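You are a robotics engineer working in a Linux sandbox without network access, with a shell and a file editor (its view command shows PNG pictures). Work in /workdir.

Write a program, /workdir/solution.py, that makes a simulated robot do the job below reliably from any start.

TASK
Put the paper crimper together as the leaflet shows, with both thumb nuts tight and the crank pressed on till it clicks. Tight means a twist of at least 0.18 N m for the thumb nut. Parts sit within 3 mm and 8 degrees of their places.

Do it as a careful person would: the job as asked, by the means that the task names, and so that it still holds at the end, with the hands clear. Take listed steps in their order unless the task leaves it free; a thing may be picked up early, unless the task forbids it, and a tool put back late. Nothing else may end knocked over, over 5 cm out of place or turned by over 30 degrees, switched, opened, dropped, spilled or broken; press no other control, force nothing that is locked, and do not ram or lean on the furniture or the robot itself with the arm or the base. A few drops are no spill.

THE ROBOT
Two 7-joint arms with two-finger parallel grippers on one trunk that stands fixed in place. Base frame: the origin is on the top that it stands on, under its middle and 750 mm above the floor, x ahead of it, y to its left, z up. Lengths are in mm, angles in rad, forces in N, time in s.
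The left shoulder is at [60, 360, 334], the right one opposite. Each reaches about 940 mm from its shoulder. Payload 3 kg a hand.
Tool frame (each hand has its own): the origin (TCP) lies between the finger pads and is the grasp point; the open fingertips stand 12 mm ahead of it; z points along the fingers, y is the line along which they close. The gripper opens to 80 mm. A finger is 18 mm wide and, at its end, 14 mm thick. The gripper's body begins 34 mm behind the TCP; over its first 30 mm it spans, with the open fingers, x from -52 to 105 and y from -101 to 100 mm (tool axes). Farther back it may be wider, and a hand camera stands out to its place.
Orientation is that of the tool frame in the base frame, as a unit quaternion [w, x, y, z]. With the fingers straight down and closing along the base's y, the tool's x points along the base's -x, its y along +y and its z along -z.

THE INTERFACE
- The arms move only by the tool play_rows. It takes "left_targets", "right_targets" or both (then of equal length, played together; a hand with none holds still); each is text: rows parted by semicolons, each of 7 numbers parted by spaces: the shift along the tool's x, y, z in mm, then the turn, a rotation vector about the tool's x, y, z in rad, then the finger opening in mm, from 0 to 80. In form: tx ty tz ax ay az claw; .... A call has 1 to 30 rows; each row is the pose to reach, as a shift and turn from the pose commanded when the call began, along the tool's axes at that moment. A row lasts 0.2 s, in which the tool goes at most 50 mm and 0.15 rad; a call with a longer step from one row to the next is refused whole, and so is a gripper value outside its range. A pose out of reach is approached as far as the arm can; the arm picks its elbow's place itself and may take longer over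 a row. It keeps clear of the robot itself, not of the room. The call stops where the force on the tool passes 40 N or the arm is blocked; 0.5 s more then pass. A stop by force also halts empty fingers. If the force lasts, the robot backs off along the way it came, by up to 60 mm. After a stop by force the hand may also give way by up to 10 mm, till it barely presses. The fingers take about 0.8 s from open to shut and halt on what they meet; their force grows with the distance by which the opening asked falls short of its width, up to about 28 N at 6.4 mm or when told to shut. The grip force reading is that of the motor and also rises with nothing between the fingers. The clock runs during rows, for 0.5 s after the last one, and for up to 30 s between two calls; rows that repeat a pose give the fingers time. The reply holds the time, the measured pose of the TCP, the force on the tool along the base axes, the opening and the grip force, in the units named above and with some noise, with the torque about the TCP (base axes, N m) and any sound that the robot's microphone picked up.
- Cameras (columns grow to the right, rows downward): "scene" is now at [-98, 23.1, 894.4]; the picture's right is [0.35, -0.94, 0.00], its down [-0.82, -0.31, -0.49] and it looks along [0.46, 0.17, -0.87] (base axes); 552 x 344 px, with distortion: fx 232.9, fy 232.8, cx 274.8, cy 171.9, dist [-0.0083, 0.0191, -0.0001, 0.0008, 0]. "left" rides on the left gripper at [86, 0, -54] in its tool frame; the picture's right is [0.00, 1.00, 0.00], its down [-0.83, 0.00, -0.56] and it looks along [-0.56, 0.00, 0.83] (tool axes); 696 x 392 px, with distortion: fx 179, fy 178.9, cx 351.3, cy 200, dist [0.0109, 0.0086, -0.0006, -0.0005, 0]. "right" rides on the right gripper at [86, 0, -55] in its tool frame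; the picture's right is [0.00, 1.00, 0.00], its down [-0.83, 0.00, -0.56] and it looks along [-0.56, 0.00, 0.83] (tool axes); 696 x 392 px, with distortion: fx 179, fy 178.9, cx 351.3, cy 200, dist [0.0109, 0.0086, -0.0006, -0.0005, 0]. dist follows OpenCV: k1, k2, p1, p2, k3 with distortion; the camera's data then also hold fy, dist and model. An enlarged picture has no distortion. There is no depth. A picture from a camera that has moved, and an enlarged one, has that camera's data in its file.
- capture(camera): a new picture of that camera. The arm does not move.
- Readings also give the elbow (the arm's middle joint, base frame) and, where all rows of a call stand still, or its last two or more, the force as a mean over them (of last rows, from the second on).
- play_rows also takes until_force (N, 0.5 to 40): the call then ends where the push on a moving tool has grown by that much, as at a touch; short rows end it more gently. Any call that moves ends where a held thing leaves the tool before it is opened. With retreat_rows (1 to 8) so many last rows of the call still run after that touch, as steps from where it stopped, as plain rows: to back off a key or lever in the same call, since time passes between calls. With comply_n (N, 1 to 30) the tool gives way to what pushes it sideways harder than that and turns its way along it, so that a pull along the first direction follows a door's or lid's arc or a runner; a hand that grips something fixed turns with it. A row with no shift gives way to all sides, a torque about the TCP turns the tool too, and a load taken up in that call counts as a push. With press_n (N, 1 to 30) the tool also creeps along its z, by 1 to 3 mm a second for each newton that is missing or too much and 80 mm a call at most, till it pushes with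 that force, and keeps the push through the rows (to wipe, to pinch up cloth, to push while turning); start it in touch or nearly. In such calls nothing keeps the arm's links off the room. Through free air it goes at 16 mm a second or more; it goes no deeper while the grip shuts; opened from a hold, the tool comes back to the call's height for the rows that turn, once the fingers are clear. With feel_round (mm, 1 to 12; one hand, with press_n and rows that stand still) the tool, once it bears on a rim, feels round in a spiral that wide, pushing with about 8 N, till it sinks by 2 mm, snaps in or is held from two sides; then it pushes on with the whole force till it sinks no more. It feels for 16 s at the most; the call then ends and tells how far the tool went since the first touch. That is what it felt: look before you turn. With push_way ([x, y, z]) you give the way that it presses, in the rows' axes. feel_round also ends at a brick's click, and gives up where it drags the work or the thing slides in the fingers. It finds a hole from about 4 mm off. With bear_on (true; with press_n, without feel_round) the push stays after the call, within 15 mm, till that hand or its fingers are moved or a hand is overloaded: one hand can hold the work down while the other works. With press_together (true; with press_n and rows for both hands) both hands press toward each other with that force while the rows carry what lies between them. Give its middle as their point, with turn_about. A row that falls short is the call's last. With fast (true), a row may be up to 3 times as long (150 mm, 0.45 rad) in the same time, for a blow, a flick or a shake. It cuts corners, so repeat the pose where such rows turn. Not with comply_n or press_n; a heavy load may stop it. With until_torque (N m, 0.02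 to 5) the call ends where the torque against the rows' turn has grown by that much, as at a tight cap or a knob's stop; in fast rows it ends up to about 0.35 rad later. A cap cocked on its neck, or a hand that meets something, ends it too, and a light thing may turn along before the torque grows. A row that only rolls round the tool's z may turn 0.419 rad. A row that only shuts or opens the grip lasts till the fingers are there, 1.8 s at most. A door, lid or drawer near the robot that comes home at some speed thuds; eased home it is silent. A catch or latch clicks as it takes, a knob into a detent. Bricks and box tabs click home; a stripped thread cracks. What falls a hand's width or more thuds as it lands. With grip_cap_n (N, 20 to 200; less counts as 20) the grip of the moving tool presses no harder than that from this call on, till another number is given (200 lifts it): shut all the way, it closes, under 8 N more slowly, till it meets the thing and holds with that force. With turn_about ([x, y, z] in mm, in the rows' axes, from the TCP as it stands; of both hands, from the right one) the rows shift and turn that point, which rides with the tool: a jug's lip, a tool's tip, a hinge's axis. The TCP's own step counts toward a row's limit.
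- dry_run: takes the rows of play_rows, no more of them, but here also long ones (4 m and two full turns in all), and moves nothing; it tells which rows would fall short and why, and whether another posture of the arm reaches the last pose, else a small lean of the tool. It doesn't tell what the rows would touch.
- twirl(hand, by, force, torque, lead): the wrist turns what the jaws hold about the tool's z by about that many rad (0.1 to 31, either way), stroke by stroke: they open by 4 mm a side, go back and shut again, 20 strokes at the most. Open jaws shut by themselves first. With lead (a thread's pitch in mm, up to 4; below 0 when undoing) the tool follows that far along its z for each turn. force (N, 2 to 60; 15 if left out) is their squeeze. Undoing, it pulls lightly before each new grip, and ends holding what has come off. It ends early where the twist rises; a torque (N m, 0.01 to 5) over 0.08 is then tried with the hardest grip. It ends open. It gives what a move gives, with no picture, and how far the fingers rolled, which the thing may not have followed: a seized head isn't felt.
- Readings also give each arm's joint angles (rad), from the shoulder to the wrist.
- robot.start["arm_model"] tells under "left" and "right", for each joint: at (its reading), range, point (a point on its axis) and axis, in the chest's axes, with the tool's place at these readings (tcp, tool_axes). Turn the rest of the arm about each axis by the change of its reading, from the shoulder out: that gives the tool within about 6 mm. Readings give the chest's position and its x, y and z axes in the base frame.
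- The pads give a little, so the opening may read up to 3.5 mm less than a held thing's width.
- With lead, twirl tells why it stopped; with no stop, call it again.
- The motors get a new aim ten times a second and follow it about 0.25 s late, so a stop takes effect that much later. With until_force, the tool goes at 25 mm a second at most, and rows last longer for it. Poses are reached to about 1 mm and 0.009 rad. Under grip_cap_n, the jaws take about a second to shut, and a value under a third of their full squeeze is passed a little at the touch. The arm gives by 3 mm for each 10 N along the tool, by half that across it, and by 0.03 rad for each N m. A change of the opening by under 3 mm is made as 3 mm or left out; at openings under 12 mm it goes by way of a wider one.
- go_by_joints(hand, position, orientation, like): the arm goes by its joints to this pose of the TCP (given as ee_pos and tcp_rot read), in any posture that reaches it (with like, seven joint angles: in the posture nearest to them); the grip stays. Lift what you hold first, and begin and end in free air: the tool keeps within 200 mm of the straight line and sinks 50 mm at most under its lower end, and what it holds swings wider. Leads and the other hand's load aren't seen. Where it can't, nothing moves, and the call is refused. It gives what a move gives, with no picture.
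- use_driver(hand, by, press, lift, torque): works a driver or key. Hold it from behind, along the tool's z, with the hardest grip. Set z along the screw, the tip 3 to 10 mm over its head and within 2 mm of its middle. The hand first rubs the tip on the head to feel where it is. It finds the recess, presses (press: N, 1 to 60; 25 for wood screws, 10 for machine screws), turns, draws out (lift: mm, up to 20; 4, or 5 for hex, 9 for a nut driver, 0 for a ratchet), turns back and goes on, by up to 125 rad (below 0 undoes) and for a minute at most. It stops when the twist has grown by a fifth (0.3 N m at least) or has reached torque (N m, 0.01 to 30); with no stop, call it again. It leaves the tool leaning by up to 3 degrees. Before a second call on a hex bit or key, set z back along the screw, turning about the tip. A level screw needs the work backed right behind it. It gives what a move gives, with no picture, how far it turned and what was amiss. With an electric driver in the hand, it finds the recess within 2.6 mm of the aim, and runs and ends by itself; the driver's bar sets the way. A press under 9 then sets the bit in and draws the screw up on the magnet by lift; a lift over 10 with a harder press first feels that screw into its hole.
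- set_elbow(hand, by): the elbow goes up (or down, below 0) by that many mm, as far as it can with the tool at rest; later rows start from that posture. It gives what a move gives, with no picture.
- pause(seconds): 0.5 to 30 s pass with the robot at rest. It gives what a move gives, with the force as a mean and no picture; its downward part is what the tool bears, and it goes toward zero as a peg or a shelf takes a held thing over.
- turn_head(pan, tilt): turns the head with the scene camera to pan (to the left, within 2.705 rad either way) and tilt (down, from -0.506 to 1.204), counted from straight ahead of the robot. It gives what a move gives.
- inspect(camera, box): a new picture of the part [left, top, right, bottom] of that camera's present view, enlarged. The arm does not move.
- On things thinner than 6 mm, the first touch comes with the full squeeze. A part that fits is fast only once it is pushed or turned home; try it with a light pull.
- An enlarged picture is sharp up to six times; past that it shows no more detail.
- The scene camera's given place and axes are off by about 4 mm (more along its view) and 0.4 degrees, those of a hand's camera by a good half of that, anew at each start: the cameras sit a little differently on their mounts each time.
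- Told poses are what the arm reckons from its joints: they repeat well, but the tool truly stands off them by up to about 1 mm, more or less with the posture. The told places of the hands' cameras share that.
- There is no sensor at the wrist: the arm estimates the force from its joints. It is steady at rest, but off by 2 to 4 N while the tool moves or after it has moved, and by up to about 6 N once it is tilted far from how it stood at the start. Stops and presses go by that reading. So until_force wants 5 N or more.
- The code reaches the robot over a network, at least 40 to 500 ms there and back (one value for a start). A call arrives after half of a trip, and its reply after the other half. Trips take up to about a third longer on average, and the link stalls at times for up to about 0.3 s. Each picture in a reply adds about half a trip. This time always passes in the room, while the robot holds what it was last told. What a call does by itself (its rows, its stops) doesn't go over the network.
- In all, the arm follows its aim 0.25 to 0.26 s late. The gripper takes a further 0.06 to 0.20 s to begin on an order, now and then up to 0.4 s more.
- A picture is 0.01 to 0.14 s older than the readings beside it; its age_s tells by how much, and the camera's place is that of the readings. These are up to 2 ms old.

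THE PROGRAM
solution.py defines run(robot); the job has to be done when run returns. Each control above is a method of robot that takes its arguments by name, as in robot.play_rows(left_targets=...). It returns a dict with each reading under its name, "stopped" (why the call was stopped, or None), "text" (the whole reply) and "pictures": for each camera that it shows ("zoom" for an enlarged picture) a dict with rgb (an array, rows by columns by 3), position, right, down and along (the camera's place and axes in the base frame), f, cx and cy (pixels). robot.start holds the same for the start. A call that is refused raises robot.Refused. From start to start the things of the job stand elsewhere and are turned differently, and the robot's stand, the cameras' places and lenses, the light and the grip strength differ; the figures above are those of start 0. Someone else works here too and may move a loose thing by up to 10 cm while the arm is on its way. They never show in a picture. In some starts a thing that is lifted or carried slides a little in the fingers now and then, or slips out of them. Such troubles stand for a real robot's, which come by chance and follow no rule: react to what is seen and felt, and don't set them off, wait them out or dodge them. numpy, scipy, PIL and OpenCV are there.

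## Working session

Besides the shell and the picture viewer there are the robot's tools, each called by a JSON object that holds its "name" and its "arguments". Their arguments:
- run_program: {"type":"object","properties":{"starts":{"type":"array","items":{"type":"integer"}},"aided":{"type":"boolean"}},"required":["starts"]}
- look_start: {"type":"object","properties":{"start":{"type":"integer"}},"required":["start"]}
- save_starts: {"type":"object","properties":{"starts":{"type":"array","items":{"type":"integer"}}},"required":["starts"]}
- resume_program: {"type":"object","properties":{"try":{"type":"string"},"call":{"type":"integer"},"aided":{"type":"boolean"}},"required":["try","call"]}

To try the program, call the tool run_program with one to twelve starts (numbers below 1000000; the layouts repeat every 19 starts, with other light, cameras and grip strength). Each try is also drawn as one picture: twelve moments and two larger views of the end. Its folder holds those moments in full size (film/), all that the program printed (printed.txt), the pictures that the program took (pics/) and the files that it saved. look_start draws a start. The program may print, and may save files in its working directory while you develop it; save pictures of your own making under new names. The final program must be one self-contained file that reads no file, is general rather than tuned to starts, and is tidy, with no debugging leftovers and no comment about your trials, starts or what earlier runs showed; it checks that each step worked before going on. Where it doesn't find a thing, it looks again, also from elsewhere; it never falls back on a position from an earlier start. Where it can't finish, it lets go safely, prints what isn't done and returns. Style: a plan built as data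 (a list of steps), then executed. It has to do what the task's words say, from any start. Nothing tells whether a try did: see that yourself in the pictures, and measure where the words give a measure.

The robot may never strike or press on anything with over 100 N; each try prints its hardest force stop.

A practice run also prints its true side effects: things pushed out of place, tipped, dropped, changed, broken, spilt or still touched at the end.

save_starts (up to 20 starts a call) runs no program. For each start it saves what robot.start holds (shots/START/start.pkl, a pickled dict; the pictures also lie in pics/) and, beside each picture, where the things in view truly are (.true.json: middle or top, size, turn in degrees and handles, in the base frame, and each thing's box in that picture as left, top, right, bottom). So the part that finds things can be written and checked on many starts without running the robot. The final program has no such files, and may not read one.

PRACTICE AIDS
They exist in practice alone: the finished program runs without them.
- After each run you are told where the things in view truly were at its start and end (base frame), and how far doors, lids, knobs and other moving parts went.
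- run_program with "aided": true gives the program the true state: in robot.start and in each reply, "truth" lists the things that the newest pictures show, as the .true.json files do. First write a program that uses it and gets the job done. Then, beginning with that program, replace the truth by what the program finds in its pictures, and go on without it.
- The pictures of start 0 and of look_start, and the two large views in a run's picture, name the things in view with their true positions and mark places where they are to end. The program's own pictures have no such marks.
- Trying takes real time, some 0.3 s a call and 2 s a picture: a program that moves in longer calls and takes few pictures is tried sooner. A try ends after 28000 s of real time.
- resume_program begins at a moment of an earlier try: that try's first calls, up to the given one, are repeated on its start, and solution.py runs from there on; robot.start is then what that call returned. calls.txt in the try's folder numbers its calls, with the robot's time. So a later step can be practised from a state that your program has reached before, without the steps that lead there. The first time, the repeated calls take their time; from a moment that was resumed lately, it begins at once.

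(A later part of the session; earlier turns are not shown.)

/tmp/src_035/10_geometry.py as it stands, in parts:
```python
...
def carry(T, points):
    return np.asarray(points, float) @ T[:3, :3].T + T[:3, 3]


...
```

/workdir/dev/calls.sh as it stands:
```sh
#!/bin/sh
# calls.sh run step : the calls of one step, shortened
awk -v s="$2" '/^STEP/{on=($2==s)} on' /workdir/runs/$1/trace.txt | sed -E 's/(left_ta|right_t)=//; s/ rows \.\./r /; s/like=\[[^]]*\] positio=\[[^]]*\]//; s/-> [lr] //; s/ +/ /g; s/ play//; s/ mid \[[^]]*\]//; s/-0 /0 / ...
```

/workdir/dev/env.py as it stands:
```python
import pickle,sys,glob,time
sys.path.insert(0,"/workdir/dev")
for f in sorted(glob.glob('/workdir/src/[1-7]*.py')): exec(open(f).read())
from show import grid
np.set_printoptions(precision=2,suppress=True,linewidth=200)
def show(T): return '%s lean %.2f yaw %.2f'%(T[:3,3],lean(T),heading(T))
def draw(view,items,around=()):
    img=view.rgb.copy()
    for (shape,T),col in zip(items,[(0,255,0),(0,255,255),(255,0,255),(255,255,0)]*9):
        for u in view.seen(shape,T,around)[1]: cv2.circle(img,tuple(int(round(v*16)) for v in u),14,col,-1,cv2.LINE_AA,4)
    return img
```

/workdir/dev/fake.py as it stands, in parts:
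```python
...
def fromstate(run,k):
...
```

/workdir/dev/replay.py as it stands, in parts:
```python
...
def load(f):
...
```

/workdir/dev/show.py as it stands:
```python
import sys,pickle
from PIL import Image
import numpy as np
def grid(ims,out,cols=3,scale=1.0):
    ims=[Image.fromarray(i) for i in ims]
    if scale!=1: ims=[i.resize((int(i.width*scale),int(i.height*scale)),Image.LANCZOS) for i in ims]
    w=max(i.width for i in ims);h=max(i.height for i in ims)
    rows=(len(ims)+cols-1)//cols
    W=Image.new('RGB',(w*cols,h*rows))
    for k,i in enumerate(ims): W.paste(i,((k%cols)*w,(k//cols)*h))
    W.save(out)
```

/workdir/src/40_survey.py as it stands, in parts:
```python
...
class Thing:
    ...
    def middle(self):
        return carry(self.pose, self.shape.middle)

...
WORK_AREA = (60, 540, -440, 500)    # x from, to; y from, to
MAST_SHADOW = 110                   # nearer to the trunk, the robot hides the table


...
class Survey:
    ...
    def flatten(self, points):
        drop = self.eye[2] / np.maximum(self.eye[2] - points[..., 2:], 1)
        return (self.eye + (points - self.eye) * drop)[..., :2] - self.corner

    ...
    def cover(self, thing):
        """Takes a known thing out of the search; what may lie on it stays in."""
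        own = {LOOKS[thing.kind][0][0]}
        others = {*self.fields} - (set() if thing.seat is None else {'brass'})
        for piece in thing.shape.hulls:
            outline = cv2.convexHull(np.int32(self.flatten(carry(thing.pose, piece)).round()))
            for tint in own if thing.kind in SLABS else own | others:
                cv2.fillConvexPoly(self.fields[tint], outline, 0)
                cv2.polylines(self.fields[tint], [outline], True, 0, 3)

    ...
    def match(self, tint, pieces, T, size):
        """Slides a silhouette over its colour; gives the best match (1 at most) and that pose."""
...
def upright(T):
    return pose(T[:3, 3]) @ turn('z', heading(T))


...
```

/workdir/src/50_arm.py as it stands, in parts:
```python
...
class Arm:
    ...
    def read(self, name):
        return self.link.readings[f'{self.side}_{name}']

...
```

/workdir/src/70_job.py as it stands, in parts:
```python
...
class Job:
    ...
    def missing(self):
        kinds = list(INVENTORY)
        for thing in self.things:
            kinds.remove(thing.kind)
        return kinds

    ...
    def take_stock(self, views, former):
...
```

```bash
cd /workdir && cat dev/tr.sh; sh dev/tr.sh 036_start52 6 170 | head -50
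```

```text
#!/bin/sh
# tr.sh run [from-step] : digest without the calls
awk -v s="${2:-0}" '/^STEP/{on=($2>=s)} on' /workdir/runs/$1/trace.txt | grep -E '^(STEP| SETBACK| MOUNT| TIP| GRASP| HOLD| LOCATE|END|   REFUSED|Traceback|  File|[A-Za-z]*Error)|stopped|Stopped|out of reach' | cut -c1-${3:-230}
STEP 6 second sleeve on its post call 157 t 286.6
 GRASP sleeve None 0.1s
 SETBACK the left arm finds no way
 GRASP sleeve ('right', 'grip', [0], 'w', 18, 'cant', 0, 'cost 0.7', 'direct', True, '[ 402.39 -120.61   38.58]', '[-0.09  0.05 -0.99]') 0.8s
 LOCATE o023_sleeve True [ 402.83 -121.21    5.89] lean 0.0 yaw -0.0 moved [ 3.52 -2.29  0.12] sup 0.90 mid [ 402.8 -121.2   25.4] TRUE [402.0, -122.0, 26.0] yaw -1.0 til
 GRASP sleeve ('right', 'grip', [0], 'w', 18, 'cant', 0, 'cost 0.2', 'direct', True, '[ 402.83 -121.21   38.89]', '[ 0.  0. -1.]') 0.4s
 LOCATE o024_base True [302.16  43.99   0.15] lean 0.0 yaw -90.2 moved [0.73 1.6  0.15] sup 0.69 mid [302.2  44.   37.9] TRUE [301.0, 42.0, 38.0] yaw -90.0 tilt 0  0.1s
 HOLD o025_held shift [ 0.42 -1.05 -0.79] turn [-0.27  0.28  0.05] sup 0.89 [302.23 -23.1  101.07] lean 0.3 yaw 74.3 mid [302.3 -23.2 120.6] TRUE [302.0, -23.0, 120.0] ya
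   195 t344 play right_t=21 rows ..0.45 0.11 52.35 0 0 0 0 until_f=10 -> r [301.2, -20.5, 94.3] F [0.7, 1.8, -1.2] Tz 0.19 w 16.3 ["stopped in row 5 (right hand): the for
 LOCATE o026_base True [301.63  43.74   0.24] lean 0.0 yaw -89.7 moved [-0.53 -0.25  0.24] sup 0.72 mid [301.6  43.7  38. ] TRUE [301.0, 42.0, 38.0] yaw -90.0 tilt 0  0.1
 LOCATE o027_sleeve True [301.81 -21.9   15.52] lean 0.0 yaw 75.3 moved [-0.13 -0.64 -0.22] sup 0.90 mid [301.8 -21.9  35. ] TRUE [301.0, -23.0, 36.0] yaw 98.0 tilt 0 onb
STEP 7 bridge over the posts and shafts call 203 t 373.3
 GRASP bridge ('right', 'grip', [0], 'w', 28, 'cant', 0, 'cost 1.4', 'direct', True, '[359.69 246.1   32.32]', '[ 0.02 -0.01 -1.  ]') 0.4s
 LOCATE o028_bridge True [360.56 246.15  17.61] lean 0.0 yaw 89.9 moved [ 0.64  0.24 -0.21] sup 0.64 mid [360.6 246.1  21.6] TRUE [360.0, 245.0, 22.0] yaw -90.0 tilt 0  0
 GRASP bridge ('right', 'grip', [0], 'w', 28, 'cant', 0, 'cost 1.4', 'direct', True, '[360.56 246.15  32.11]', '[ 0.  0. -1.]') 0.4s
 LOCATE o029_base True [301.57  42.48   0.17] lean 0.0 yaw -90.0 moved [-0.07 -1.26  0.17] sup 0.80 mid [301.6  42.5  38. ] TRUE [301.0, 42.0, 38.0] yaw -90.0 tilt 0  0.1
 HOLD o030_held shift [ 1.51 -1.   -1.03] turn [-0.13 -0.53 -0.53] sup 0.74 [302.76  42.54 100.96] lean 0.4 yaw 90.3 mid [302.7  42.5 105. ] TRUE [302.0, 42.0, 104.0] yaw
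   229 t412 play right_t=6 rows ..-0.14 0.03 14.87 0 0 -0 0 until_f=10 -> r [300.6, 43.8, 75.3] F [-0.3, 0.8, -0.1] Tz 0.06 w 27.5 ["stopped in row 6 (right hand): the fo
 LOCATE o031_base True [301.77  42.66   0.3 ] lean 0.0 yaw -90.0 moved [0.2  0.18 0.3 ] sup 0.84 mid [301.8  42.7  38.1] TRUE [301.0, 42.0, 38.0] yaw -90.0 tilt 0  0.1s
 LOCATE o032_bridge True [301.53  42.58  55.44] lean 0.0 yaw 89.3 moved [-0.24 -0.08  0.64] sup 0.67 mid [301.5  42.6  59.4] TRUE [301.0, 43.0, 59.0] yaw -90.0 tilt 0 onb
STEP 8 first thumb nut on its post call 237 t 437.9
 GRASP thumb nut ('left', 'grip', [1], 'w', 27, 'cant', 0, 'cost 1.6', 'direct', True, '[ 223.08 -132.4    23.52]', '[ 0.2   0.05 -0.98]') 1.5s
 LOCATE o033_thumb_nut True [ 225.04 -133.64    4.57] lean 0.0 yaw 0.0 moved [ 1.55 -2.09 -1.16] sup 0.71 mid [ 225.  -133.6   11.6] TRUE [224.0, -133.0, 13.0] yaw -105.0
 GRASP thumb nut ('left', 'grip', [0], 'w', 27, 'cant', 0, 'cost 1.1', 'direct', True, '[ 225.04 -133.64   21.57]', '[-0.  0. -1.]') 0.5s
 LOCATE o034_base True [301.71  41.36   0.29] lean 0.0 yaw -90.2 moved [-0.06 -1.3   0.29] sup 0.57 mid [301.7  41.4  38.1] TRUE [301.0, 42.0, 38.0] yaw -90.0 tilt 0  0.7
 HOLD o035_held shift [ 0.98  0.59 -1.8 ] turn [ 0.09  0.28 -0.02] sup 0.85 [301.93 108.57 101.47] lean 0.4 yaw -90.8 mid [302.  108.5 108.5] TRUE [301.0, 109.0, 109.0] y
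 TIP [-0.11 -0.71]
   266 t490 play left_ta=6 rows ..0.04 -0 7.01 -0 -0 0 0 until_f=10 -> l [300.8, 105.2, 85.5] F [-1.7, -1.3, 0.0] Tz -0.1 w 25.3 ["stopped in row 6 (left hand): the force
 LOCATE o036_base True [301.73  41.79   0.07] lean 0.0 yaw -90.1 moved [0.02 0.43 0.07] sup 0.62 mid [301.7  41.8  37.9] TRUE [301.0, 42.0, 38.0] yaw -90.0 tilt 0  0.2s
 LOCATE o037_thumb_nut True [301.4  105.49  69.62] lean 0.0 yaw -90.5 moved [-0.39 -1.29 -1.15] sup 0.75 mid [301.4 105.5  76.7] TRUE [301.0, 106.0, 77.0] yaw -114.0 tilt
STEP 9 first thumb nut tight call 274 t 499.3
 LOCATE o038_base True [301.61  42.82   0.02] lean 0.0 yaw -90.0 moved [-0.12  1.03  0.02] sup 0.64 mid [301.6  42.8  37.8] TRUE [301.0, 42.0, 38.0] yaw -90.0 tilt 0  0.2
 LOCATE o039_thumb_nut True [301.2  107.15  69.44] lean 0.0 yaw -90.5 moved [-0.46 -0.67 -0.13] sup 0.70 mid [301.2 107.2  76.5] TRUE [301.0, 106.0, 77.0] yaw -114.0 tilt
   320 t594 play right_t=10 rows ..0 0 0.76 0 0 3.8 0 until_t=0.25 -> r [301.1, 107.4, 78.6] F [0.7, 1.6, 0.3] Tz 0.08 w 27.4 ['stopped in row 4 (right hand): the torque 
   347 t636 play right_t=10 rows ..0 0 0 0 0 3.8 0 until_t=0.25 -> r [301.3, 107.5, 77.2] F [1.2, 1.9, -0.2] Tz 0.11 w 25.3 ['stopped in row 7 (right hand): the torque gr
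 LOCATE o040_base True [302.11  44.06   0.05] lean 0.0 yaw -90.6 moved [0.5  1.24 0.05] sup 0.65 mid [302.1  44.1  37.8] TRUE [301.0, 43.0, 38.0] yaw -90.0 tilt 0  0.1s
 LOCATE o041_thumb_nut True [302.59 108.22  62.24] lean 2.5 yaw -7.2 moved [-0.22 -0.84 -0.31] sup 0.67 mid [302.3 108.3  69.3] TRUE [302.0, 107.0, 70.0] yaw -146.0 tilt 
STEP 10 second thumb nut on its post call 360 t 651.2
 GRASP thumb nut ('left', 'grip', [1], 'w', 27, 'cant', 0, 'cost 1.5', 'direct', True, '[ 377.67 -208.72   25.52]', '[ 0.21 -0.06 -0.98]') 1.3s
 LOCATE o042_thumb_nut True [ 380.68 -210.97    5.17] lean 2.1 yaw 135.4 moved [-3.04  0.05 -4.85] sup 0.72 mid [ 380.9 -211.2   12.2] TRUE [380.0, -211.0, 13.0] yaw -57.
 GRASP thumb nut ('left', 'grip', [0], 'w', 27, 'cant', 0, 'cost 0.1', 'direct', True, '[ 381.13 -211.41   22.16]', '[-0.03  0.03 -1.  ]') 0.3s
 LOCATE o043_base True [301.92  43.88  -0.26] lean 0.0 yaw -90.2 moved [-0.19 -0.18 -0.26] sup 0.73 mid [301.9  43.9  37.5] TRUE [301.0, 43.0, 38.0] yaw -90.0 tilt 0  0.2
 HOLD o044_held shift [-0.42  0.22 -0.89] turn [ 0.11 -1.73  0.09] sup 0.88 [301.62 -21.14 100.64] lean 1.8 yaw -31.5 mid [301.4 -21.  107.7] TRUE [301.0, -21.0, 108.0] y
 TIP [-0.26  0.25]
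 LOCATE o045_base True [302.29  43.72  -0.15] lean 0.0 yaw -90.7 moved [ 0.37 -0.16 -0.15] sup 0.77 mid [302.3  43.7  37.6] TRUE [301.0, 43.0, 38.0] yaw -90.0 tilt 0  0.2
 LOCATE o046_thumb_nut True [301.56 -21.2   69.56] lean 0.0 yaw -30.7 moved [ 0.05  0.08 -0.99] sup 0.63 mid [301.6 -21.2  76.6] TRUE [301.0, -21.0, 77.0] yaw -51.0 tilt 
STEP 11 second thumb nut tight call 397 t 711.5
 LOCATE o047_base True [301.87  43.86   0.12] lean 0.0 yaw -90.9 moved [-0.42  0.14  0.12] sup 0.73 mid [301.9  43.9  37.9] TRUE [301.0, 43.0, 38.0] yaw -90.0 tilt 0  0.2
 LOCATE o048_thumb_nut True [301.68 -21.14  69.58] lean 0.0 yaw -30.9 moved [ 0.79 -0.01 -0.25] sup 0.63 mid [301.7 -21.1  76.6] TRUE [301.0, -21.0, 77.0] yaw -51.0 tilt 
   447 t812 play left_ta=10 rows ..0 0 0.15 0 0 3.8 0 until_t=0.25 -> l [300.9, -21.3, 79.1] F [-1.3, -2.8, 0.4] Tz -0.18 w 26.5 ['stopped in row 10 (left hand): the torq
```

```bash
cd /workdir && sh dev/tr.sh 036_start53 10 190 | head -60
```

```text
STEP 10 second thumb nut on its post call 389 t 679.0
 GRASP thumb nut ('left', 'grip', [0], 'w', 27, 'cant', 0, 'cost 0.9', 'direct', True, '[ 332.82 -166.62   26.31]', '[ 0.44 -0.19 -0.88]') 0.6s
 LOCATE o042_thumb_nut True [ 339.37 -170.12    4.81] lean 0.0 yaw 0.0 moved [-0.84 -0.32 -5.09] sup 0.68 mid [ 339.4 -170.1   11.9] TRUE [339.0, -170.0, 13.0] yaw -4.0 tilt 0  0.4s
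 GRASP thumb nut ('left', 'grip', [0], 'w', 27, 'cant', 0, 'cost 0.0', 'direct', True, '[ 339.37 -170.12   21.81]', '[-0.  0. -1.]') 0.4s
 SETBACK the fingers did not close on the thumb nut
 GRASP thumb nut ('left', 'grip', [0], 'w', 27, 'cant', 0, 'cost 0.5', 'direct', True, '[ 255.52 -157.48   22.62]', '[-0.07  0.09 -0.99]') 0.4s
 LOCATE o044_thumb_nut True [ 256.91 -158.27    4.68] lean 0.0 yaw 0.0 moved [ 2.61 -2.35 -1.06] sup 0.70 mid [ 256.9 -158.3   11.7] TRUE [257.0, -158.0, 13.0] yaw -5.0 tilt 0  0.3s
 GRASP thumb nut ('left', 'grip', [0], 'w', 27, 'cant', 0, 'cost 0.0', 'direct', True, '[ 256.91 -158.27   21.68]', '[-0.  0. -1.]') 0.4s
 LOCATE o045_base True [301.99  39.09   0.14] lean 0.0 yaw -88.1 moved [0.76 0.49 0.14] sup 0.74 mid [302.   39.1  37.9] TRUE [302.0, 38.0, 38.0] yaw -88.0 tilt 0  0.2s
 HOLD o046_held shift [ 0.27  0.38 -1.69] turn [-0.02  0.29  0.  ] sup 0.86 [302.16 -26.9  101.58] lean 0.5 yaw -29.2 mid [302.2 -26.9 108.6] TRUE [302.0, -27.0, 108.0] yaw 27.0 tilt 0
 TIP [-0.15  0.11]
 LOCATE o047_base True [301.93  39.31   0.08] lean 0.0 yaw -88.1 moved [-0.06  0.22  0.08] sup 0.76 mid [301.9  39.3  37.9] TRUE [302.0, 38.0, 38.0] yaw -88.0 tilt 0  0.1s
 LOCATE o048_thumb_nut True [304.06 -25.78  70.08] lean 0.0 yaw -28.1 moved [-0.06 -0.13 -0.69] sup 0.66 mid [304.1 -25.8  77.1] TRUE [304.0, -26.0, 77.0] yaw 32.0 tilt 0 onbase [65.12 -0.06
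STEP 11 second thumb nut tight call 454 t 780.9
 LOCATE o049_base True [301.61  39.38   0.06] lean 0.0 yaw -88.1 moved [-0.32  0.07  0.06] sup 0.73 mid [301.6  39.4  37.9] TRUE [302.0, 38.0, 38.0] yaw -88.0 tilt 0  0.1s
 LOCATE o050_thumb_nut True [304.48 -25.82  69.2 ] lean 0.0 yaw -28.1 moved [ 0.75 -0.24 -0.86] sup 0.70 mid [304.5 -25.8  76.3] TRUE [304.0, -26.0, 77.0] yaw 32.0 tilt 0 onbase [65.27  0.74
   502 t877 play left_ta=10 rows ..0 0 0 0 0 3.8 0 until_t=0.25 -> l [303.8, -25.6, 76.7] F [1.3, 1.3, -0.5] Tz -0.23 w 25.6 ['stopped in row 9 (left hand): the torque grew by the amount ask
 LOCATE o051_base True [302.31  39.84  -0.09] lean 0.0 yaw -88.4 moved [ 0.7   0.45 -0.09] sup 0.73 mid [302.3  39.8  37.7] TRUE [302.0, 39.0, 38.0] yaw -88.0 tilt 0  0.2s
 LOCATE o052_thumb_nut True [303.85 -25.34  62.24] lean 0.0 yaw -28.4 moved [-0.28 -0.2  -0.18] sup 0.65 mid [303.9 -25.3  69.3] TRUE [304.0, -25.0, 70.0] yaw -5.0 tilt 0 onbase [65.2  -0.29
STEP 12 crank on the drive shaft call 519 t 896.4
 GRASP crank ('left', 'grip', [66], 'w', 51, 'cant', 0, 'cost 4.6', 'direct', True, '[ 319.57 -247.97   20.74]', '[-0.4   0.1  -0.91]') 2.1s
 LOCATE o053_crank True [ 293.14 -262.33   11.42] lean 91.4 yaw 86.9 moved [0.38 0.06 4.5 ] sup 0.67 mid [ 318.  -246.6   12.4] TRUE [318.0, -247.0, 13.0] yaw 87.0 tilt 90  0.4s
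 GRASP crank ('left', 'grip', [30], 'w', 16, 'cant', 0, 'cost 2.5', 'direct', True, '[ 335.33 -230.22   24.67]', '[-0.28  0.1  -0.96]') 1.8s
 LOCATE o054_base True [302.1   41.06   0.39] lean 0.0 yaw -88.5 moved [-0.21  1.22  0.39] sup 0.67 mid [302.1  41.1  38.2] TRUE [302.0, 39.0, 38.0] yaw -88.0 tilt 0  0.2s
 HOLD o055_held shift [-6.61  0.04 15.06] turn [-0.69 -8.28  5.4 ] sup 0.45 [292.75  35.27 101.53] lean 9.7 yaw -152.6 mid [281.   25.2 126.6] TRUE [283.0, 18.0, 123.0] yaw -132.0 tilt 7
 TIP [-0.  0.]
 LOCATE o056_base True [302.04  41.07   0.08] lean 0.0 yaw -88.2 moved [-0.06  0.01  0.08] sup 0.64 mid [302.   41.1  37.9] TRUE [302.0, 39.0, 38.0] yaw -88.0 tilt 0  0.2s
 LOCATE o057_crank True [302.86  19.53  66.78] lean 0.0 yaw -131.5 moved [ 0.14 -0.25  1.39] sup 0.64 mid [291.5   6.7  90.7] TRUE [291.0, 5.0, 91.0] yaw -131.0 tilt 0 onbase [21.55  0.14 66
STEP 13 crank pressed till it clicks call 555 t 954.0
 LOCATE o058_base True [302.22  38.93  -0.25] lean 0.0 yaw -88.4 moved [ 0.19 -2.14 -0.25] sup 0.69 mid [302.2  38.9  37.6] TRUE [302.0, 39.0, 38.0] yaw -88.0 tilt 0  0.2s
 LOCATE o059_crank True [303.02  17.65  66.42] lean 0.0 yaw -130.9 moved [ 0.19  0.02 -0.03] sup 0.60 mid [291.8   4.7  90.4] TRUE [291.0, 5.0, 91.0] yaw -131.0 tilt 0 onbase [21.29  0.19 66
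   565 t972 play left_ta=25 rows ..-0 -0 19.36 -0 -0 -0 0 until_f=33 -> l [303.2, 17.1, 104.0] F [-0.5, -1.5, 3.3] Tz -0.09 w 0.0 ['heard: snap', "stopped in row 22 (left hand): the force on
 LOCATE o060_base True [302.18  38.96  -0.22] lean 0.0 yaw -88.3 moved [-0.05  0.03 -0.22] sup 0.67 mid [302.2  39.   37.6] TRUE [302.0, 39.0, 38.0] yaw -88.0 tilt 0  0.2s
 LOCATE o061_crank True [303.24  17.84  65.43] lean 0.0 yaw -131.0 moved [ 0.43  0.17 -1.01] sup 0.59 mid [292.    4.9  89.4] TRUE [292.0, 5.0, 90.0] yaw -131.0 tilt 0 onbase [21.14  0.43 65
STEP 14 crank turned as in the leaflet call 570 t 977.3
 LOCATE o062_base True [302.2   39.38  -0.08] lean 0.0 yaw -88.5 moved [ 0.02  0.42 -0.08] sup 0.65 mid [302.2  39.4  37.7] TRUE [302.0, 39.0, 38.0] yaw -88.0 tilt 0  0.2s
 LOCATE o063_crank True [303.06  17.91  65.12] lean 0.0 yaw -131.2 moved [ 0.3  -0.18 -0.46] sup 0.53 mid [291.8   5.   89.1] TRUE [292.0, 5.0, 90.0] yaw -131.0 tilt 0 onbase [21.49  0.3  65
 LOCATE o064_base True [302.3   39.72   0.21] lean 0.0 yaw -88.4 moved [0.11 0.33 0.21] sup 0.67 mid [302.3  39.7  38. ] TRUE [302.0, 39.0, 38.0] yaw -88.0 tilt 0  0.2s
 LOCATE o065_crank True [303.01  18.5   65.78] lean 0.0 yaw -75.2 moved [0.12 0.08 0.37] sup 0.53 mid [307.4   2.   89.7] TRUE [307.0, 1.0, 90.0] yaw -75.0 tilt 0 onbase [21.23  0.12 65.57] 
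STEP 15 hands clear call 587 t 997.2
END 590 1007.2
```

```bash
cd /workdir && grep -nE "FOUND|SURVEY|sleeve" runs/036_start52/trace.txt | cut -c1-220 | head -30; sed -n 1,25p runs/036_start52/trace.txt | cut -c1-200; ls runs/036_start52 | head -80
```

```text
20:      sleeve [ 319.39 -298.17    9.48] lean 91.2 yaw -91.9 mid [ 319.7 -278.7    9.1] TRUE [325.0, -280.0, 8.0] yaw -1.0 tilt 90
22:      sleeve [ 518.18 -425.82    9.15] lean 89.9 yaw 56.2 mid [ 528.8 -409.5    9.2] TRUE [325.0, -280.0, 8.0] yaw -1.0 tilt 90
110:STEP 5 first sleeve on its post call 103 t 157.1
111: GRASP sleeve ('left', 'grip', [3], 'w', 18, 'cant', 0, 'cost 3.7', 'direct', True, '[ 325.5  -267.08   17.18]', '[-0.01 -0.44 -0.9 ]') 6.8s
120: LOCATE o014_sleeve True [ 325.23 -300.15    8.62] lean 92.7 yaw 89.0 moved [ 0.23 -2.02 -0.86] sup 0.59 mid [ 325.6 -280.7    7.7] TRUE [325.0, -280.0, 8.0] yaw -1.0 tilt 90  0.3s
122: GRASP sleeve ('left', 'grip', [4], 'w', 18, 'cant', 0, 'cost 3.5', 'direct', True, '[ 325.73 -271.27   16.27]', '[-0.   -0.25 -0.97]') 4.3s
125: STILL True  sleeve [ 0.07 -0.4  -0.01] across 0.3 sup 0.75
164: LOCATE o021_sleeve True [301.83 104.97  15.25] lean 0.0 yaw 75.2 moved [ 0.01 -0.23 -0.18] sup 0.66 mid [301.8 105.   34.8] TRUE [300.0, 106.0, 36.0] yaw -121.0 tilt 180 onbase [-64.77   0.    15.32] lean 0.0 yaw 16
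165:STEP 6 second sleeve on its post call 157 t 286.6
166: GRASP sleeve None 0.1s
181:      sleeve [ 399.31 -118.92    5.77] lean 6.1 yaw 0.1 mid [ 401.1 -119.9   25.2] TRUE [402.0, -122.0, 26.0] yaw -1.0 tilt 0
184:      sleeve [301.17 107.3   15.05] lean 0.3 yaw 75.2 mid [301.2 107.2  34.5] TRUE [300.0, 106.0, 36.0] yaw -121.0 tilt 180
185: GRASP sleeve ('right', 'grip', [0], 'w', 18, 'cant', 0, 'cost 0.7', 'direct', True, '[ 402.39 -120.61   38.58]', '[-0.09  0.05 -0.99]') 0.8s
192: LOCATE o023_sleeve True [ 402.83 -121.21    5.89] lean 0.0 yaw -0.0 moved [ 3.52 -2.29  0.12] sup 0.90 mid [ 402.8 -121.2   25.4] TRUE [402.0, -122.0, 26.0] yaw -1.0 tilt 0  0.1s
193: GRASP sleeve ('right', 'grip', [0], 'w', 18, 'cant', 0, 'cost 0.2', 'direct', True, '[ 402.83 -121.21   38.89]', '[ 0.  0. -1.]') 0.4s
196: STILL True  sleeve [-0.02 -0.01 -0.01] across 0.0 sup 0.85
220: LOCATE o027_sleeve True [301.81 -21.9   15.52] lean 0.0 yaw 75.3 moved [-0.13 -0.64 -0.22] sup 0.90 mid [301.8 -21.9  35. ] TRUE [301.0, -23.0, 36.0] yaw 98.0 tilt 0 onbase [65.64 -0.14 15.28] lean 0.0 yaw 165.0 0.1
STEP 0 find the parts call 0 t 0
   1 t1 play left_ta=1 rows ..-0.04 0 -17.52 0 -0 0 80 -> l [649.7, 147.6, 343.6] F [0.3, -1.3, -0.3] Tz -0.1 w 80.1 
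   2 t4 go_b like=[-0.9, -0.6, 0.0, 2.42, 0.0, 1.32, 0.0] positio=[290.37, 650.21, 419.61] -> l [290.1, 650.4, 419.7] F [-0.5, -1.3, -0.3] Tz -0.13 w 80.1 
   3 t8 go_b like=[-2.55, -0.2, 0.0, 2.15, 0.0, 1.6, 0.0] positio=[-275.17, 585.23, 369.51] -> l [-275.5, 584.9, 369.0] F [0.1, -1.6, -0.7] Tz 0.1 w 80.1 
   4 t8 play right_t=1 rows ..0 0 -6.8 0 0 -0 80 -> r [449.8, -260.3, 343.5] F [1.1, 0.7, -0.3] Tz 0.03 w 80.1 
   5 t11 go_b like=[-0.9, -0.6, 0.0, 2.42, 0.0, 1.32, 0.0] positio=[290.41, -650.18, 419.58] -> r [290.3, -650.3, 419.4] F [1.8, 2.0, 0.1] Tz 0.1 w 80.1 
   6 t15 go_b like=[-2.55, -0.2, 0.0, 2.15, 0.0, 1.6, 0.0] positio=[-275.12, -585.25, 369.46] -> r [-275.2, -584.5, 369.7] F [2.1, 0.4, -0.3] Tz -0.01 w 80.1 
   7 t16 turn pan=0.0 tilt=1.15 -> r [-275.0, -584.8, 369.5] F [2.3, 0.3, -0.5] Tz 0.01 w 80.1 
   8 capture 
 STOCK o001_survey missing []
      base [295.91  42.67  -0.69] lean 0.3 yaw -89.5 mid [295.9  42.5  37.1] TRUE [301.0, 42.0, 38.0] yaw -90.0 tilt 0
      leaflet [448.45  40.26   1.82] lean 63.0 yaw -89.2 
      fittings board [ 309.94 -163.65    0.01] lean 0.1 yaw -89.8 
      roller board [308.36 244.79   0.05] lean 0.2 yaw -90.0 
      bridge [354.31 245.88  17.8 ] lean 1.1 yaw 89.8 mid [354.3 245.9  21.8] TRUE [360.0, 245.0, 22.0] yaw -90.0 tilt 0
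      drive roller [231.6 172.8   5.9] lean 0.3 yaw -4.4 mid [231.5 172.6  37.5] TRUE [237.0, 172.0, 38.0] yaw 73.0 tilt 0
      idler roller [237.14 324.78   5.97] lean 0.9 yaw 6.9 mid [237.1 325.2  30.1] TRUE [243.0, 325.0, 30.0] yaw -147.0 tilt 0
      crank [ 268.44 -266.66   17.54] lean 100.0 yaw 173.7 mid [ 253.7 -241.3   14.9] TRUE [258.0, -241.0, 15.0] yaw 175.0 tilt 90
      thumb nut [ 378.09 -211.04   10.03] lean 30.6 yaw -178.8 mid [ 374.8 -209.7   16.1] TRUE [380.0, -211.0, 13.0] yaw -57.0 tilt 0
      sleeve [ 319.39 -298.17    9.48] lean 91.2 yaw -91.9 mid [ 319.7 -278.7    9.1] TRUE [325.0, -280.0, 8.0] yaw -1.0 tilt 90
      thumb nut [ 221.59 -132.56    9.58] lean 21.9 yaw 178.5 mid [ 219.  -132.    16.1] TRUE [224.0, -133.0, 13.0] yaw -105.0 tilt 0
      sleeve [ 518.18 -425.82    9.15] lean 89.9 yaw 56.2 mid [ 528.8 -409.5    9.2] TRUE [325.0, -280.0, 8.0] yaw -1.0 tilt 90
STEP 1 calibrate the left camera call 14 t 16.0
   15 t28 go_b like=[-0.6, -0.6, 0.0, 2.42, 0.0, 1.32, 0.0] positio=[365.85, 569.2, 419.61] -> l [366.3, 568.9, 420.0] F [0.2, -0.2, 0.6] Tz -0.12 w 80.1 
   16 t30 play left_ta=2 rows ..0 0 0 0 0 0 70 -> l [366.0, 569.2, 419.9] F [0.2, -0.2, 0.6] Tz -0.11 w 70.0 
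calls.txt
film
film.png
o001_survey.jpg
o001_survey.pkl
o002_mount.jpg
o002_mount.pkl
o003_mount.jpg
o003_mount.pkl
o004_idler_roller.jpg
o004_idler_roller.pkl
o005_base.jpg
o005_base.pkl
o006_held.jpg
o006_held.pkl
o007_base.jpg
o007_base.pkl
o008_idler_roller.jpg
o008_idler_roller.pkl
o009_drive_roller.jpg
o009_drive_roller.pkl
o010_base.jpg
o010_base.pkl
o011_held.jpg
o011_held.pkl
o012_base.jpg
o012_base.pkl
o013_drive_roller.jpg
o013_drive_roller.pkl
o014_sleeve.jpg
o014_sleeve.pkl
o015_crank.jpg
o015_crank.pkl
o016_base.jpg
o016_base.pkl
o017_held.jpg
o017_held.pkl
o018_base.jpg
o018_base.pkl
o019_held.jpg
o019_held.pkl
o020_base.jpg
o020_base.pkl
o021_sleeve.jpg
o021_sleeve.pkl
o022_survey.jpg
o022_survey.pkl
o023_sleeve.jpg
o023_sleeve.pkl
o024_base.jpg
o024_base.pkl
o025_held.jpg
o025_held.pkl
o026_base.jpg
o026_base.pkl
o027_sleeve.jpg
o027_sleeve.pkl
o028_bridge.jpg
o028_bridge.pkl
o029_base.jpg
o029_base.pkl
o030_held.jpg
o030_held.pkl
o031_base.jpg
o031_base.pkl
o032_bridge.jpg
o032_bridge.pkl
o033_thumb_nut.jpg
o033_thumb_nut.pkl
o034_base.jpg
o034_base.pkl
o035_held.jpg
o035_held.pkl
o036_base.jpg
o036_base.pkl
o037_thumb_nut.jpg
o037_thumb_nut.pkl
o038_base.jpg
o038_base.pkl
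o039_thumb_nut.jpg
```

View /workdir/runs/036_start52/o001_survey.jpg

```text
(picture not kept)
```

```bash
cd /workdir && cat dev/t36.py; cat dev/replay.py | head -60
```

```text
# replay a recorded survey with the mounted things of the step: t36.py run picture step
exec(open('dev/fake.py').read()); exec(open('dev/replay.py').read().split('\n',1)[1])
run,pic,k=sys.argv[1],sys.argv[2],int(sys.argv[3])
job=fromstate(run,k); d=load('runs/%s/%s.pkl'%(run,pic)); former=job.assembly(); job.base,job.loose=None,[]
job.take_stock(d['views'],former); print(job.missing())
for t in job.loose: print(t.kind,show(t.pose),t.middle)
exec(open('/workdir/dev/env.py').read())
def load(f):
    d=pickle.load(open(f,'rb')); vs=[]
    for v in d['views']:
        rgb=cv2.imdecode(v['png'],1); T=v['told']
        w=View(dict(rgb=rgb,position=T[:3,3],right=T[:3,0],down=T[:3,1],along=T[:3,2],f=v['f'],cx=v['centre'][0],cy=v['centre'][1]))
        w.pose=v['pose']; w.screens=[(SHAPES[k] if isinstance(k,str) else finger_shape(round(k,1)),T) for k,T in v['screens']]
        vs.append(w)
    d['views']=vs
    if 'around' in d: d['around']=[Thing(k,T) for k,T in d['around']]
    return d
def out(ims,f='/workdir/dev/out.jpg'):
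    cv2.imwrite(f,np.hstack(ims)[:,:,::-1])
```

```bash
cd /workdir && cp -r src /tmp/src_036 && python3 - <<'E'
import re
p='src/40_survey.py'; s=open(p).read()
old='''        for piece in thing.shape.hulls:
            outline = cv2.convexHull(np.int32(self.flatten(carry(thing.pose, piece)).round()))
'''
new='''        pieces = [carry(thing.pose, piece) for piece in thing.shape.hulls]
        if thing.kind == 'leaflet':
            pieces.append(carry(upright(thing.pose), BEHIND_LEAFLET))
        for piece in pieces:
            outline = cv2.convexHull(np.int32(self.flatten(piece).round()))
'''
assert old in s; s=s.replace(old,new)
old='''MAST_SHADOW = 110                   # nearer to the trunk, the robot hides the table
'''
new=old+'''BEHIND_LEAFLET = list(product((-900, 900), (35, 400), [0]))
'''
assert old in s; s=s.replace(old,new)
open(p,'w').write(s)
E
cat dev/env.py; cat dev/fake.py; cat > dev/t38.py <<'E'
# replay the first survey of runs: t38.py run...
exec(open('dev/fake.py').read()); exec(open('dev/replay.py').read().split('\n',1)[1])
import re
for run in sys.argv[1:]:
    job=fromstate(run,1); d=load('runs/%s/o001_survey.pkl'%run); job.base,job.loose,job.mounted=None,[],[]
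    job.take_stock(d['views'],None)
    txt=open('runs/%s/trace.txt'%run).read().split('STEP 1 ')[0]
    true={}
    for m in re.finditer(r'^\s+([a-z ]+) \[.*TRUE \[([^\]]*)\]',txt,re.M): true.setdefault(m[1],[]).append(np.array(eval(m[2])))
    errs=[(t.kind,int(min(norm(t.middle-p) for p in true[t.kind]))) for t in job.things if t.kind in true]
    print(run,job.missing(),[e for e in errs if e[1]>12], [t.middle.round().tolist() for t in job.loose if t.kind=='sleeve'],flush=True)
E
export OMP_NUM_THREADS=1; time python3 dev/t38.py 036_start52
```

```text
import pickle,sys,glob,time
sys.path.insert(0,"/workdir/dev")
for f in sorted(glob.glob('/workdir/src/[1-7]*.py')): exec(open(f).read())
from show import grid
np.set_printoptions(precision=2,suppress=True,linewidth=200)
def show(T): return '%s lean %.2f yaw %.2f'%(T[:3,3],lean(T),heading(T))
def draw(view,items,around=()):
    img=view.rgb.copy()
    for (shape,T),col in zip(items,[(0,255,0),(0,255,255),(255,0,255),(255,255,0)]*9):
        for u in view.seen(shape,T,around)[1]: cv2.circle(img,tuple(int(round(v*16)) for v in u),14,col,-1,cv2.LINE_AA,4)
    return img
exec(open('dev/env.py').read())
FOUND=pickle.load(open('dev/found.pkl','rb')); D=pickle.load(open('dev/survey.pkl','rb'))
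TN={'base':'crimper base','leaflet':'crimper leaflet','bridge':'bridge plate','sleeve':'spacer sleeve'}
class Fake:
    class Refused(Exception): pass
    def __init__(s,n): s.start=pickle.load(open(f'shots/{n}/start.pkl','rb'))
def setq(job,side,q): job.link.readings[side+'_joint angles']=list(q)
def make(n):
    job=Job(Fake(n))
    for k,T,r in FOUND[n]:
        th=Thing(k,T)
        if k=='base': job.base=th; continue
        if k in PARTS:
            t=min([t for t in D[n]['truth'] if t['name']==TN.get(k,k)],key=lambda t:norm(th.middle[:2]-t['centre'][:2]))
            if t['tilt']<2 or k=='bridge':
                th.pose=pose([*t['centre'][:2],t['foot_top_z'][0]])@turn('z',heading(T))
            else:
                z=T[:3,2].copy(); az=np.degrees(np.arctan2(z[1],z[0])); R=turn('z',az)@turn('y',t['tilt'])
                if k not in('sleeve','thumb nut'): R=R@turn('z',heading(inv(R)@T))
                th.pose=pose(t['centre']-carry(R,th.shape.middle))@R
                p=th.skin; th.pose=shift(z=-(p[:,2]-floor_height([Thing(a,b) for a,b,_ in FOUND[n]],p)).min())@th.pose
        job.loose.append(th)
    setq(job,'left',PARKED); setq(job,'right',folded(-.6))
    return job
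def fromstate(run,k):
    st=pickle.load(open('runs/%s/state_%02d.pkl'%(run,k),'rb'))
    F=Fake.__new__(Fake); F.start=st['start']; job=Job(F)
    def th(d):
        t=Thing(d[0],d[1]); t.rivals,t.seat=d[2:4]; return t
    job.base=th(st['base']); job.loose=[th(d) for d in st['loose']]; job.mounted=[th(d) for d in st['mounted']]
    setq(job,'left',PARKED); setq(job,'right',folded(-.6))
    return job
036_start52 [] [('sleeve', 175)] [[320.0, -278.0, 9.0], [396.0, -120.0, 25.0]]
real	0m3.973s
user	0m3.771s
sys	0m0.163s
```

```bash
cd /workdir && export OMP_NUM_THREADS=1; (python3 dev/t38.py $(cd runs; ls -d 036_* 035_* 034_* 033_* 2>/dev/null | while read r; do [ -f $r/o001_survey.pkl ] && [ -f $r/state_01.pkl ] && echo $r; done) > /tmp/t38.txt 2>&1 &) ; python3 - <<'E'
import re,glob,collections,numpy as np
S=collections.defaultdict(list)
for f in sorted(glob.glob('/workdir/runs/03[0-6]_*/trace.txt')):
    step=None
    for l in open(f):
        m=re.match(r'STEP (\d+)',l)
        if m: step=int(m[1])
        m=re.match(r' LOCATE o\d+_(\w+) (True|False).* sup ([\d.]+)',l)
        if m: S[(m[1],'on' if 'onbase' in l else 'off', step if m[1] in('crank','base') else 0)].append((float(m[3]),m[2],f.split('/')[-2]))
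        m=re.match(r' HOLD .* sup ([\d.]+)',l)
        if m: S[('hold','',step)].append((float(m[1]),'',f.split('/')[-2]))
for k in sorted(S):
    v=sorted(S[k]); a=np.array([x[0] for x in v])
    print(k,len(v),'med %.2f p5 %.2f'%(np.median(a),np.percentile(a,5)),[(x[0],x[1][:1],x[2]) for x in v[:3]])
E
```

```text
('base', 'off', 3) 84 med 0.79 p5 0.71 [(0.66, 'T', '036_start55'), (0.7, 'T', '032_start22'), (0.7, 'T', '036_start46')]
('base', 'off', 4) 82 med 0.74 p5 0.66 [(0.61, 'T', '032_start24'), (0.63, 'T', '031_start13'), (0.66, 'T', '031_start9')]
('base', 'off', 5) 81 med 0.67 p5 0.57 [(0.51, 'T', '035_start5'), (0.53, 'T', '036_start52'), (0.54, 'T', '035_start5')]
('base', 'off', 6) 84 med 0.70 p5 0.61 [(0.52, 'T', '031_start17'), (0.54, 'T', '031_start17'), (0.55, 'T', '032_start37')]
('base', 'off', 7) 80 med 0.72 p5 0.65 [(0.61, 'T', '031_start9'), (0.62, 'T', '031_start9'), (0.64, 'T', '032_start24')]
('base', 'off', 8) 84 med 0.63 p5 0.55 [(0.5, 'T', '031_start3'), (0.53, 'T', '032_start29'), (0.54, 'T', '032_start24')]
('base', 'off', 9) 78 med 0.67 p5 0.59 [(0.53, 'T', '032_start24'), (0.56, 'T', '035_start7'), (0.57, 'T', '035_start4')]
('base', 'off', 10) 73 med 0.68 p5 0.62 [(0.54, 'T', '035_start1'), (0.6, 'T', '035_start3'), (0.6, 'T', '036_start47')]
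('base', 'off', 11) 68 med 0.71 p5 0.63 [(0.59, 'T', '035_start1'), (0.6, 'T', '036_start47'), (0.6, 'T', '036_start47')]
('base', 'off', 12) 68 med 0.64 p5 0.55 [(0.53, 'T', '032_start29'), (0.53, 'T', '035_start34'), (0.54, 'T', '035_start0')]
('base', 'off', 13) 66 med 0.68 p5 0.61 [(0.58, 'T', '035_start34'), (0.59, 'T', '035_start34'), (0.61, 'T', '032_start21')]
('base', 'off', 14) 70 med 0.69 p5 0.63 [(0.6, 'T', '032_start21'), (0.6, 'T', '035_start34'), (0.6, 'T', '035_start7')]
('base', 'off', 15) 7 med 0.70 p5 0.59 [(0.58, 'T', '032_start37'), (0.63, 'T', '032_start22'), (0.69, 'T', '032_start33')]
('bridge', 'off', 0) 110 med 0.64 p5 0.54 [(0.48, 'T', '032_start22'), (0.5, 'T', '031_start13'), (0.51, 'T', '031_start9')]
('bridge', 'on', 0) 40 med 0.65 p5 0.60 [(0.54, 'T', '031_start13'), (0.59, 'T', '035_start5'), (0.6, 'T', '036_start47')]
('crank', 'off', 5) 17 med 0.66 p5 0.59 [(0.55, 'T', '035_start4'), (0.6, 'T', '032_start20'), (0.61, 'T', '031_start12')]
('crank', 'off', 6) 14 med 0.69 p5 0.60 [(0.57, 'T', '035_start1'), (0.61, 'T', '036_start41'), (0.62, 'T', '031_start3')]
('crank', 'off', 8) 14 med 0.68 p5 0.59 [(0.58, 'T', '032_start20'), (0.6, 'T', '035_start1'), (0.61, 'T', '032_start20')]
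('crank', 'off', 10) 6 med 0.64 p5 0.58 [(0.58, 'T', '031_start17'), (0.6, 'T', '032_start20'), (0.6, 'T', '036_start55')]
('crank', 'off', 12) 51 med 0.69 p5 0.63 [(0.08, 'F', '035_start5'), (0.58, 'T', '036_start49'), (0.63, 'T', '031_start9')]
('crank', 'on', 12) 33 med 0.61 p5 0.54 [(0.52, 'T', '035_start8'), (0.54, 'T', '035_start0'), (0.54, 'T', '035_start7')]
('crank', 'on', 13) 66 med 0.60 p5 0.51 [(0.5, 'T', '031_start13'), (0.5, 'T', '031_start8'), (0.5, 'T', '036_start46')]
('crank', 'on', 14) 70 med 0.57 p5 0.50 [(0.47, 'T', '031_start12'), (0.48, 'T', '036_start47'), (0.5, 'T', '031_start12')]
('drive_roller', 'off', 0) 68 med 0.81 p5 0.12 [(0.01, 'F', '032_start26'), (0.02, 'F', '035_start1'), (0.05, 'F', '031_start17')]
('drive_roller', 'on', 0) 41 med 0.83 p5 0.74 [(0.69, 'T', '032_start24'), (0.73, 'T', '031_start13'), (0.74, 'T', '036_start51')]
('hold', '', 3) 42 med 0.84 p5 0.72 [(0.69, '', '031_start8'), (0.69, '', '036_start55'), (0.72, '', '036_start54')]
('hold', '', 4) 41 med 0.85 p5 0.75 [(0.72, '', '031_start13'), (0.74, '', '035_start1'), (0.75, '', '036_start46')]
('hold', '', 5) 41 med 0.89 p5 0.60 [(0.47, '', '032_start33'), (0.6, '', '031_start3'), (0.6, '', '031_start8')]
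('hold', '', 6) 42 med 0.90 p5 0.65 [(0.45, '', '032_start37'), (0.58, '', '031_start17'), (0.65, '', '031_start8')]
('hold', '', 7) 40 med 0.70 p5 0.59 [(0.53, '', '031_start9'), (0.56, '', '036_start41'), (0.59, '', '031_start3')]
('hold', '', 8) 44 med 0.82 p5 0.59 [(0.57, '', '031_start8'), (0.58, '', '031_start12'), (0.59, '', '035_start24')]
('hold', '', 10) 36 med 0.84 p5 0.63 [(0.51, '', '035_start24'), (0.6, '', '031_start12'), (0.64, '', '031_start16')]
('hold', '', 12) 35 med 0.76 p5 0.56 [(0.45, '', '036_start53'), (0.54, '', '031_start13'), (0.57, '', '031_start12')]
('idler_roller', 'off', 0) 52 med 0.82 p5 0.65 [(0.59, 'T', '036_start54'), (0.62, 'T', '031_start8'), (0.64, 'T', '031_start8')]
('idler_roller', 'on', 0) 42 med 0.80 p5 0.72 [(0.61, 'T', '036_start55'), (0.67, 'T', '031_start13'), (0.72, 'T', '032_start37')]
('sleeve', 'off', 0) 123 med 0.75 p5 0.42 [(0.21, 'F', '032_start34'), (0.38, 'F', '032_start34'), (0.4, 'T', '032_start34')]
('sleeve', 'on', 0) 85 med 0.75 p5 0.64 [(0.61, 'T', '035_start4'), (0.62, 'T', '031_start13'), (0.62, 'T', '035_start30')]
('thumb_nut', 'off', 0) 142 med 0.71 p5 0.05 [(0.02, 'F', '031_start13'), (0.02, 'F', '035_start10'), (0.03, 'F', '035_start10')]
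('thumb_nut', 'on', 0) 232 med 0.67 p5 0.58 [(0.16, 'F', '035_start24'), (0.53, 'T', '035_start8'), (0.55, 'T', '035_start0')]
```

```bash
cd /workdir && sh dev/calls.sh 036_start53 12 210 | tail -42; cat /tmp/t38.txt
```

```text
STEP 12 crank on the drive shaft call 519 t 896.4
 GRASP crank ('left', 'grip', [66], 'w', 51, 'cant', 0, 'cost 4.6', 'direct', True, '[ 319.57 -247.97 20.74]', '[-0.4 0.1 -0.91]') 2.1s
 520 t901 2r 0 0 0 0 0 0 70 [304.7, -26.4, 111.2] F [-0.2, 1.6, 1.4] Tz -0.03 w 69.4 
 521 t903 go_b [317.5, -246.7, 107.1] F [0.6, 1.2, 1.1] Tz 0.08 w 69.4 
 522 t904 3r 0 0 0 0 0 1.22 70 [317.3, -247.0, 107.2] F [1.5, -0.8, 0.5] Tz -0.09 w 69.4 
 524 t906 3r 0 0 0 0 0 -1.23 70 [317.3, -246.3, 107.3] F [0.3, 0.6, 1.5] Tz -0.06 w 69.4 
 LOCATE o053_crank True [ 293.14 -262.33 11.42] lean 91.4 yaw 86.9 moved [0.38 0.06 4.5 ] sup 0.67 TRUE [318.0, -247.0, 13.0] yaw 87.0 tilt 90 0.4s
 GRASP crank ('left', 'grip', [30], 'w', 16, 'cant', 0, 'cost 2.5', 'direct', True, '[ 335.33 -230.22 24.67]', '[-0.28 0.1 -0.96]') 1.8s
 526 t911 2r 0 0 0 0 0 0 23 [317.5, -246.3, 107.3] F [0.5, 0.3, 1.2] Tz -0.07 w 23.4 
 527 t912 go_b [360.6, -240.0, 113.5] F [-1.5, 1.8, -1.7] Tz 0.09 w 23.4 
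 STILL True crank [-1.35 0.18 0.02] across 1.3 sup 0.70
 529 dry_run 
 530 t914 1r -0.16 0 40 0 0 0 23 [350.7, -235.9, 75.6] F [-0.5, 1.0, -0.3] Tz 0.09 w 23.4 
 531 t918 13r 0 0 55 0 0 0 23 until_f=10 [335.2, -229.8, 22.9] F [1.0, 0.1, 1.2] Tz 0.17 w 23.4 
 532 t919 2r 0 0 0 0 0 0 0 [335.3, -229.8, 23.0] F [0.9, 0.2, 1.3] Tz 0.16 w 14.4 
 533 t920 3r 5.61 1.82 -19.11 0 0 0 0 [335.3, -230.6, 43.0] F [-0.1, 0.1, -0.9] Tz -0.09 w 14.4 
 534 t922 4r 21.87 7.11 -74.5 0 0 0 0 [335.1, -229.7, 121.0] F [0.6, 0.9, -1.2] Tz -0.02 w 14.1 
 refused go_by_joints {'hand': 'left', 'like': [0.64, 0.86, 0.51, 1.6, -0.23, 2.1, -2.92], 'position': [276.6, -7.35, 138.46]} go_by_joints was refused: it found no way there; nothing moved
 535 t926 13r 30.81 77.49 46.67 -0.15 0.41 1.35 0 [297.2, -147.8, 91.5] F [-0.7, -1.1, 0.1] Tz 0.08 w 14.1 
 536 t929 13r 74.54 -6.85 34.46 0.33 0.24 1.36 0 [275.7, -69.2, 103.4] F [-1.5, 0.6, -2.4] Tz -0.03 w 14.1 
 537 t933 12r 13.92 -66.52 22.72 0.29 -0.19 1.26 0 [276.3, -7.2, 140.2] F [-1.8, 0.7, -4.7] Tz 0.06 w 14.1 
 538 t934 1r 1.57 0 0.42 0 0 0 0 [276.3, -7.3, 138.2] F [-2.0, 2.2, -2.5] Tz 0.15 w 14.1 
 539 t935 3r 0 0 0 0 0 -1.22 0 [277.3, -7.3, 138.6] F [-4.1, 3.1, -1.4] Tz -0.1 w 13.8 
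 541 t937 3r 0 0 0 0 0 1.22 0 [277.5, -7.4, 138.3] F [-3.0, 0.9, -2.6] Tz 0.0 w 13.8 
 LOCATE o054_base True [302.1 41.06 0.39] lean 0.0 yaw -88.5 moved [-0.21 1.22 0.39] sup 0.67 TRUE [302.0, 39.0, 38.0] yaw -88.0 tilt 0 0.2s
 HOLD o055_held shift [-6.61 0.04 15.06] turn [-0.69 -8.28 5.4 ] sup 0.45 [292.75 35.27 101.53] lean 9.7 yaw -152.6 TRUE [283.0, 18.0, 123.0] yaw -132.0 tilt 7
 TIP [-0. 0.]
 544 dry_run 
 545 t940 2r 8.65 0.84 -11.28 0.01 0.14 -0.09 0 [282.4, -19.9, 132.4] F [-2.1, 1.9, -1.2] Tz 0.07 w 13.8 
 546 t941 1r 11.49 1.19 4.99 0 0 0 0 [281.9, -19.7, 120.3] F [-1.5, 0.9, -0.5] Tz 0.23 w 13.8 
 547 t944 9r 9.15 0.94 3.93 0 0 0 0 until_f=10 [282.1, -19.5, 110.4] F [-2.2, 0.7, 0.3] Tz 0.11 w 14.1 
 548 t946 3r 6.04 0.62 2.59 0 0 0 0 until_f=10 [281.5, -20.7, 106.2] F [-3.7, -0.5, 8.0] Tz 0.12 w 14.1 
 549 t948 2r 0 0 0 0 0 0 23.1 [281.4, -21.5, 107.8] F [-1.7, 1.6, -0.5] Tz 0.06 w 23.0 
 550 t949 3r 0 0 -25 0 0 0 23.1 [292.0, -39.7, 113.1] F [-2.5, 3.9, -1.5] Tz 0.04 w 23.0 
 551 t950 3r -62.36 -6.4 -26.78 0 0 0 23.1 [292.1, -39.4, 181.7] F [-3.0, 2.1, -3.6] Tz -0.17 w 23.0 
 552 t952 3r 0 0 0 0 0 -1.22 23.1 [292.9, -39.8, 181.4] F [-2.2, 1.4, -1.0] Tz 0.15 w 23.0 
 554 t954 3r 0 0 0 0 0 1.22 23.1 [291.7, -40.0, 181.7] F [-2.0, 1.7, -1.5] Tz -0.01 w 23.0 
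 LOCATE o056_base True [302.04 41.07 0.08] lean 0.0 yaw -88.2 moved [-0.06 0.01 0.08] sup 0.64 TRUE [302.0, 39.0, 38.0] yaw -88.0 tilt 0 0.2s
 LOCATE o057_crank True [302.86 19.53 66.78] lean 0.0 yaw -131.5 moved [ 0.14 -0.25 1.39] sup 0.64 TRUE [291.0, 5.0, 91.0] yaw -131.0 tilt 0 onbase [21.55 0.14 66.69] lean 0.0 yaw -43.3 0.6s
035_start0 [] [] [[221.0, -65.0, 25.0], [210.0, -25.0, 25.0]]
035_start1 [] [] [[331.0, -194.0, 25.0], [369.0, -70.0, 25.0]]
035_start10 [] [] [[268.0, -84.0, 25.0], [367.0, -152.0, 25.0]]
035_start24 [] [] [[327.0, -137.0, 25.0], [219.0, -217.0, 25.0]]
035_start3 [] [] [[216.0, -227.0, 25.0], [344.0, -78.0, 25.0]]
035_start30 [] [] [[283.0, -234.0, 9.0], [295.0, -65.0, 25.0]]
035_start34 [] [] [[221.0, -243.0, 25.0], [194.0, -140.0, 9.0]]
035_start4 [] [] [[340.0, -245.0, 25.0], [359.0, -99.0, 25.0]]
035_start5 [] [] [[330.0, -139.0, 25.0], [222.0, -221.0, 25.0]]
035_start6 [] [] [[245.0, -35.0, 25.0], [307.0, -35.0, 25.0]]
```

View /workdir/runs/036_start53/o055_held.jpg

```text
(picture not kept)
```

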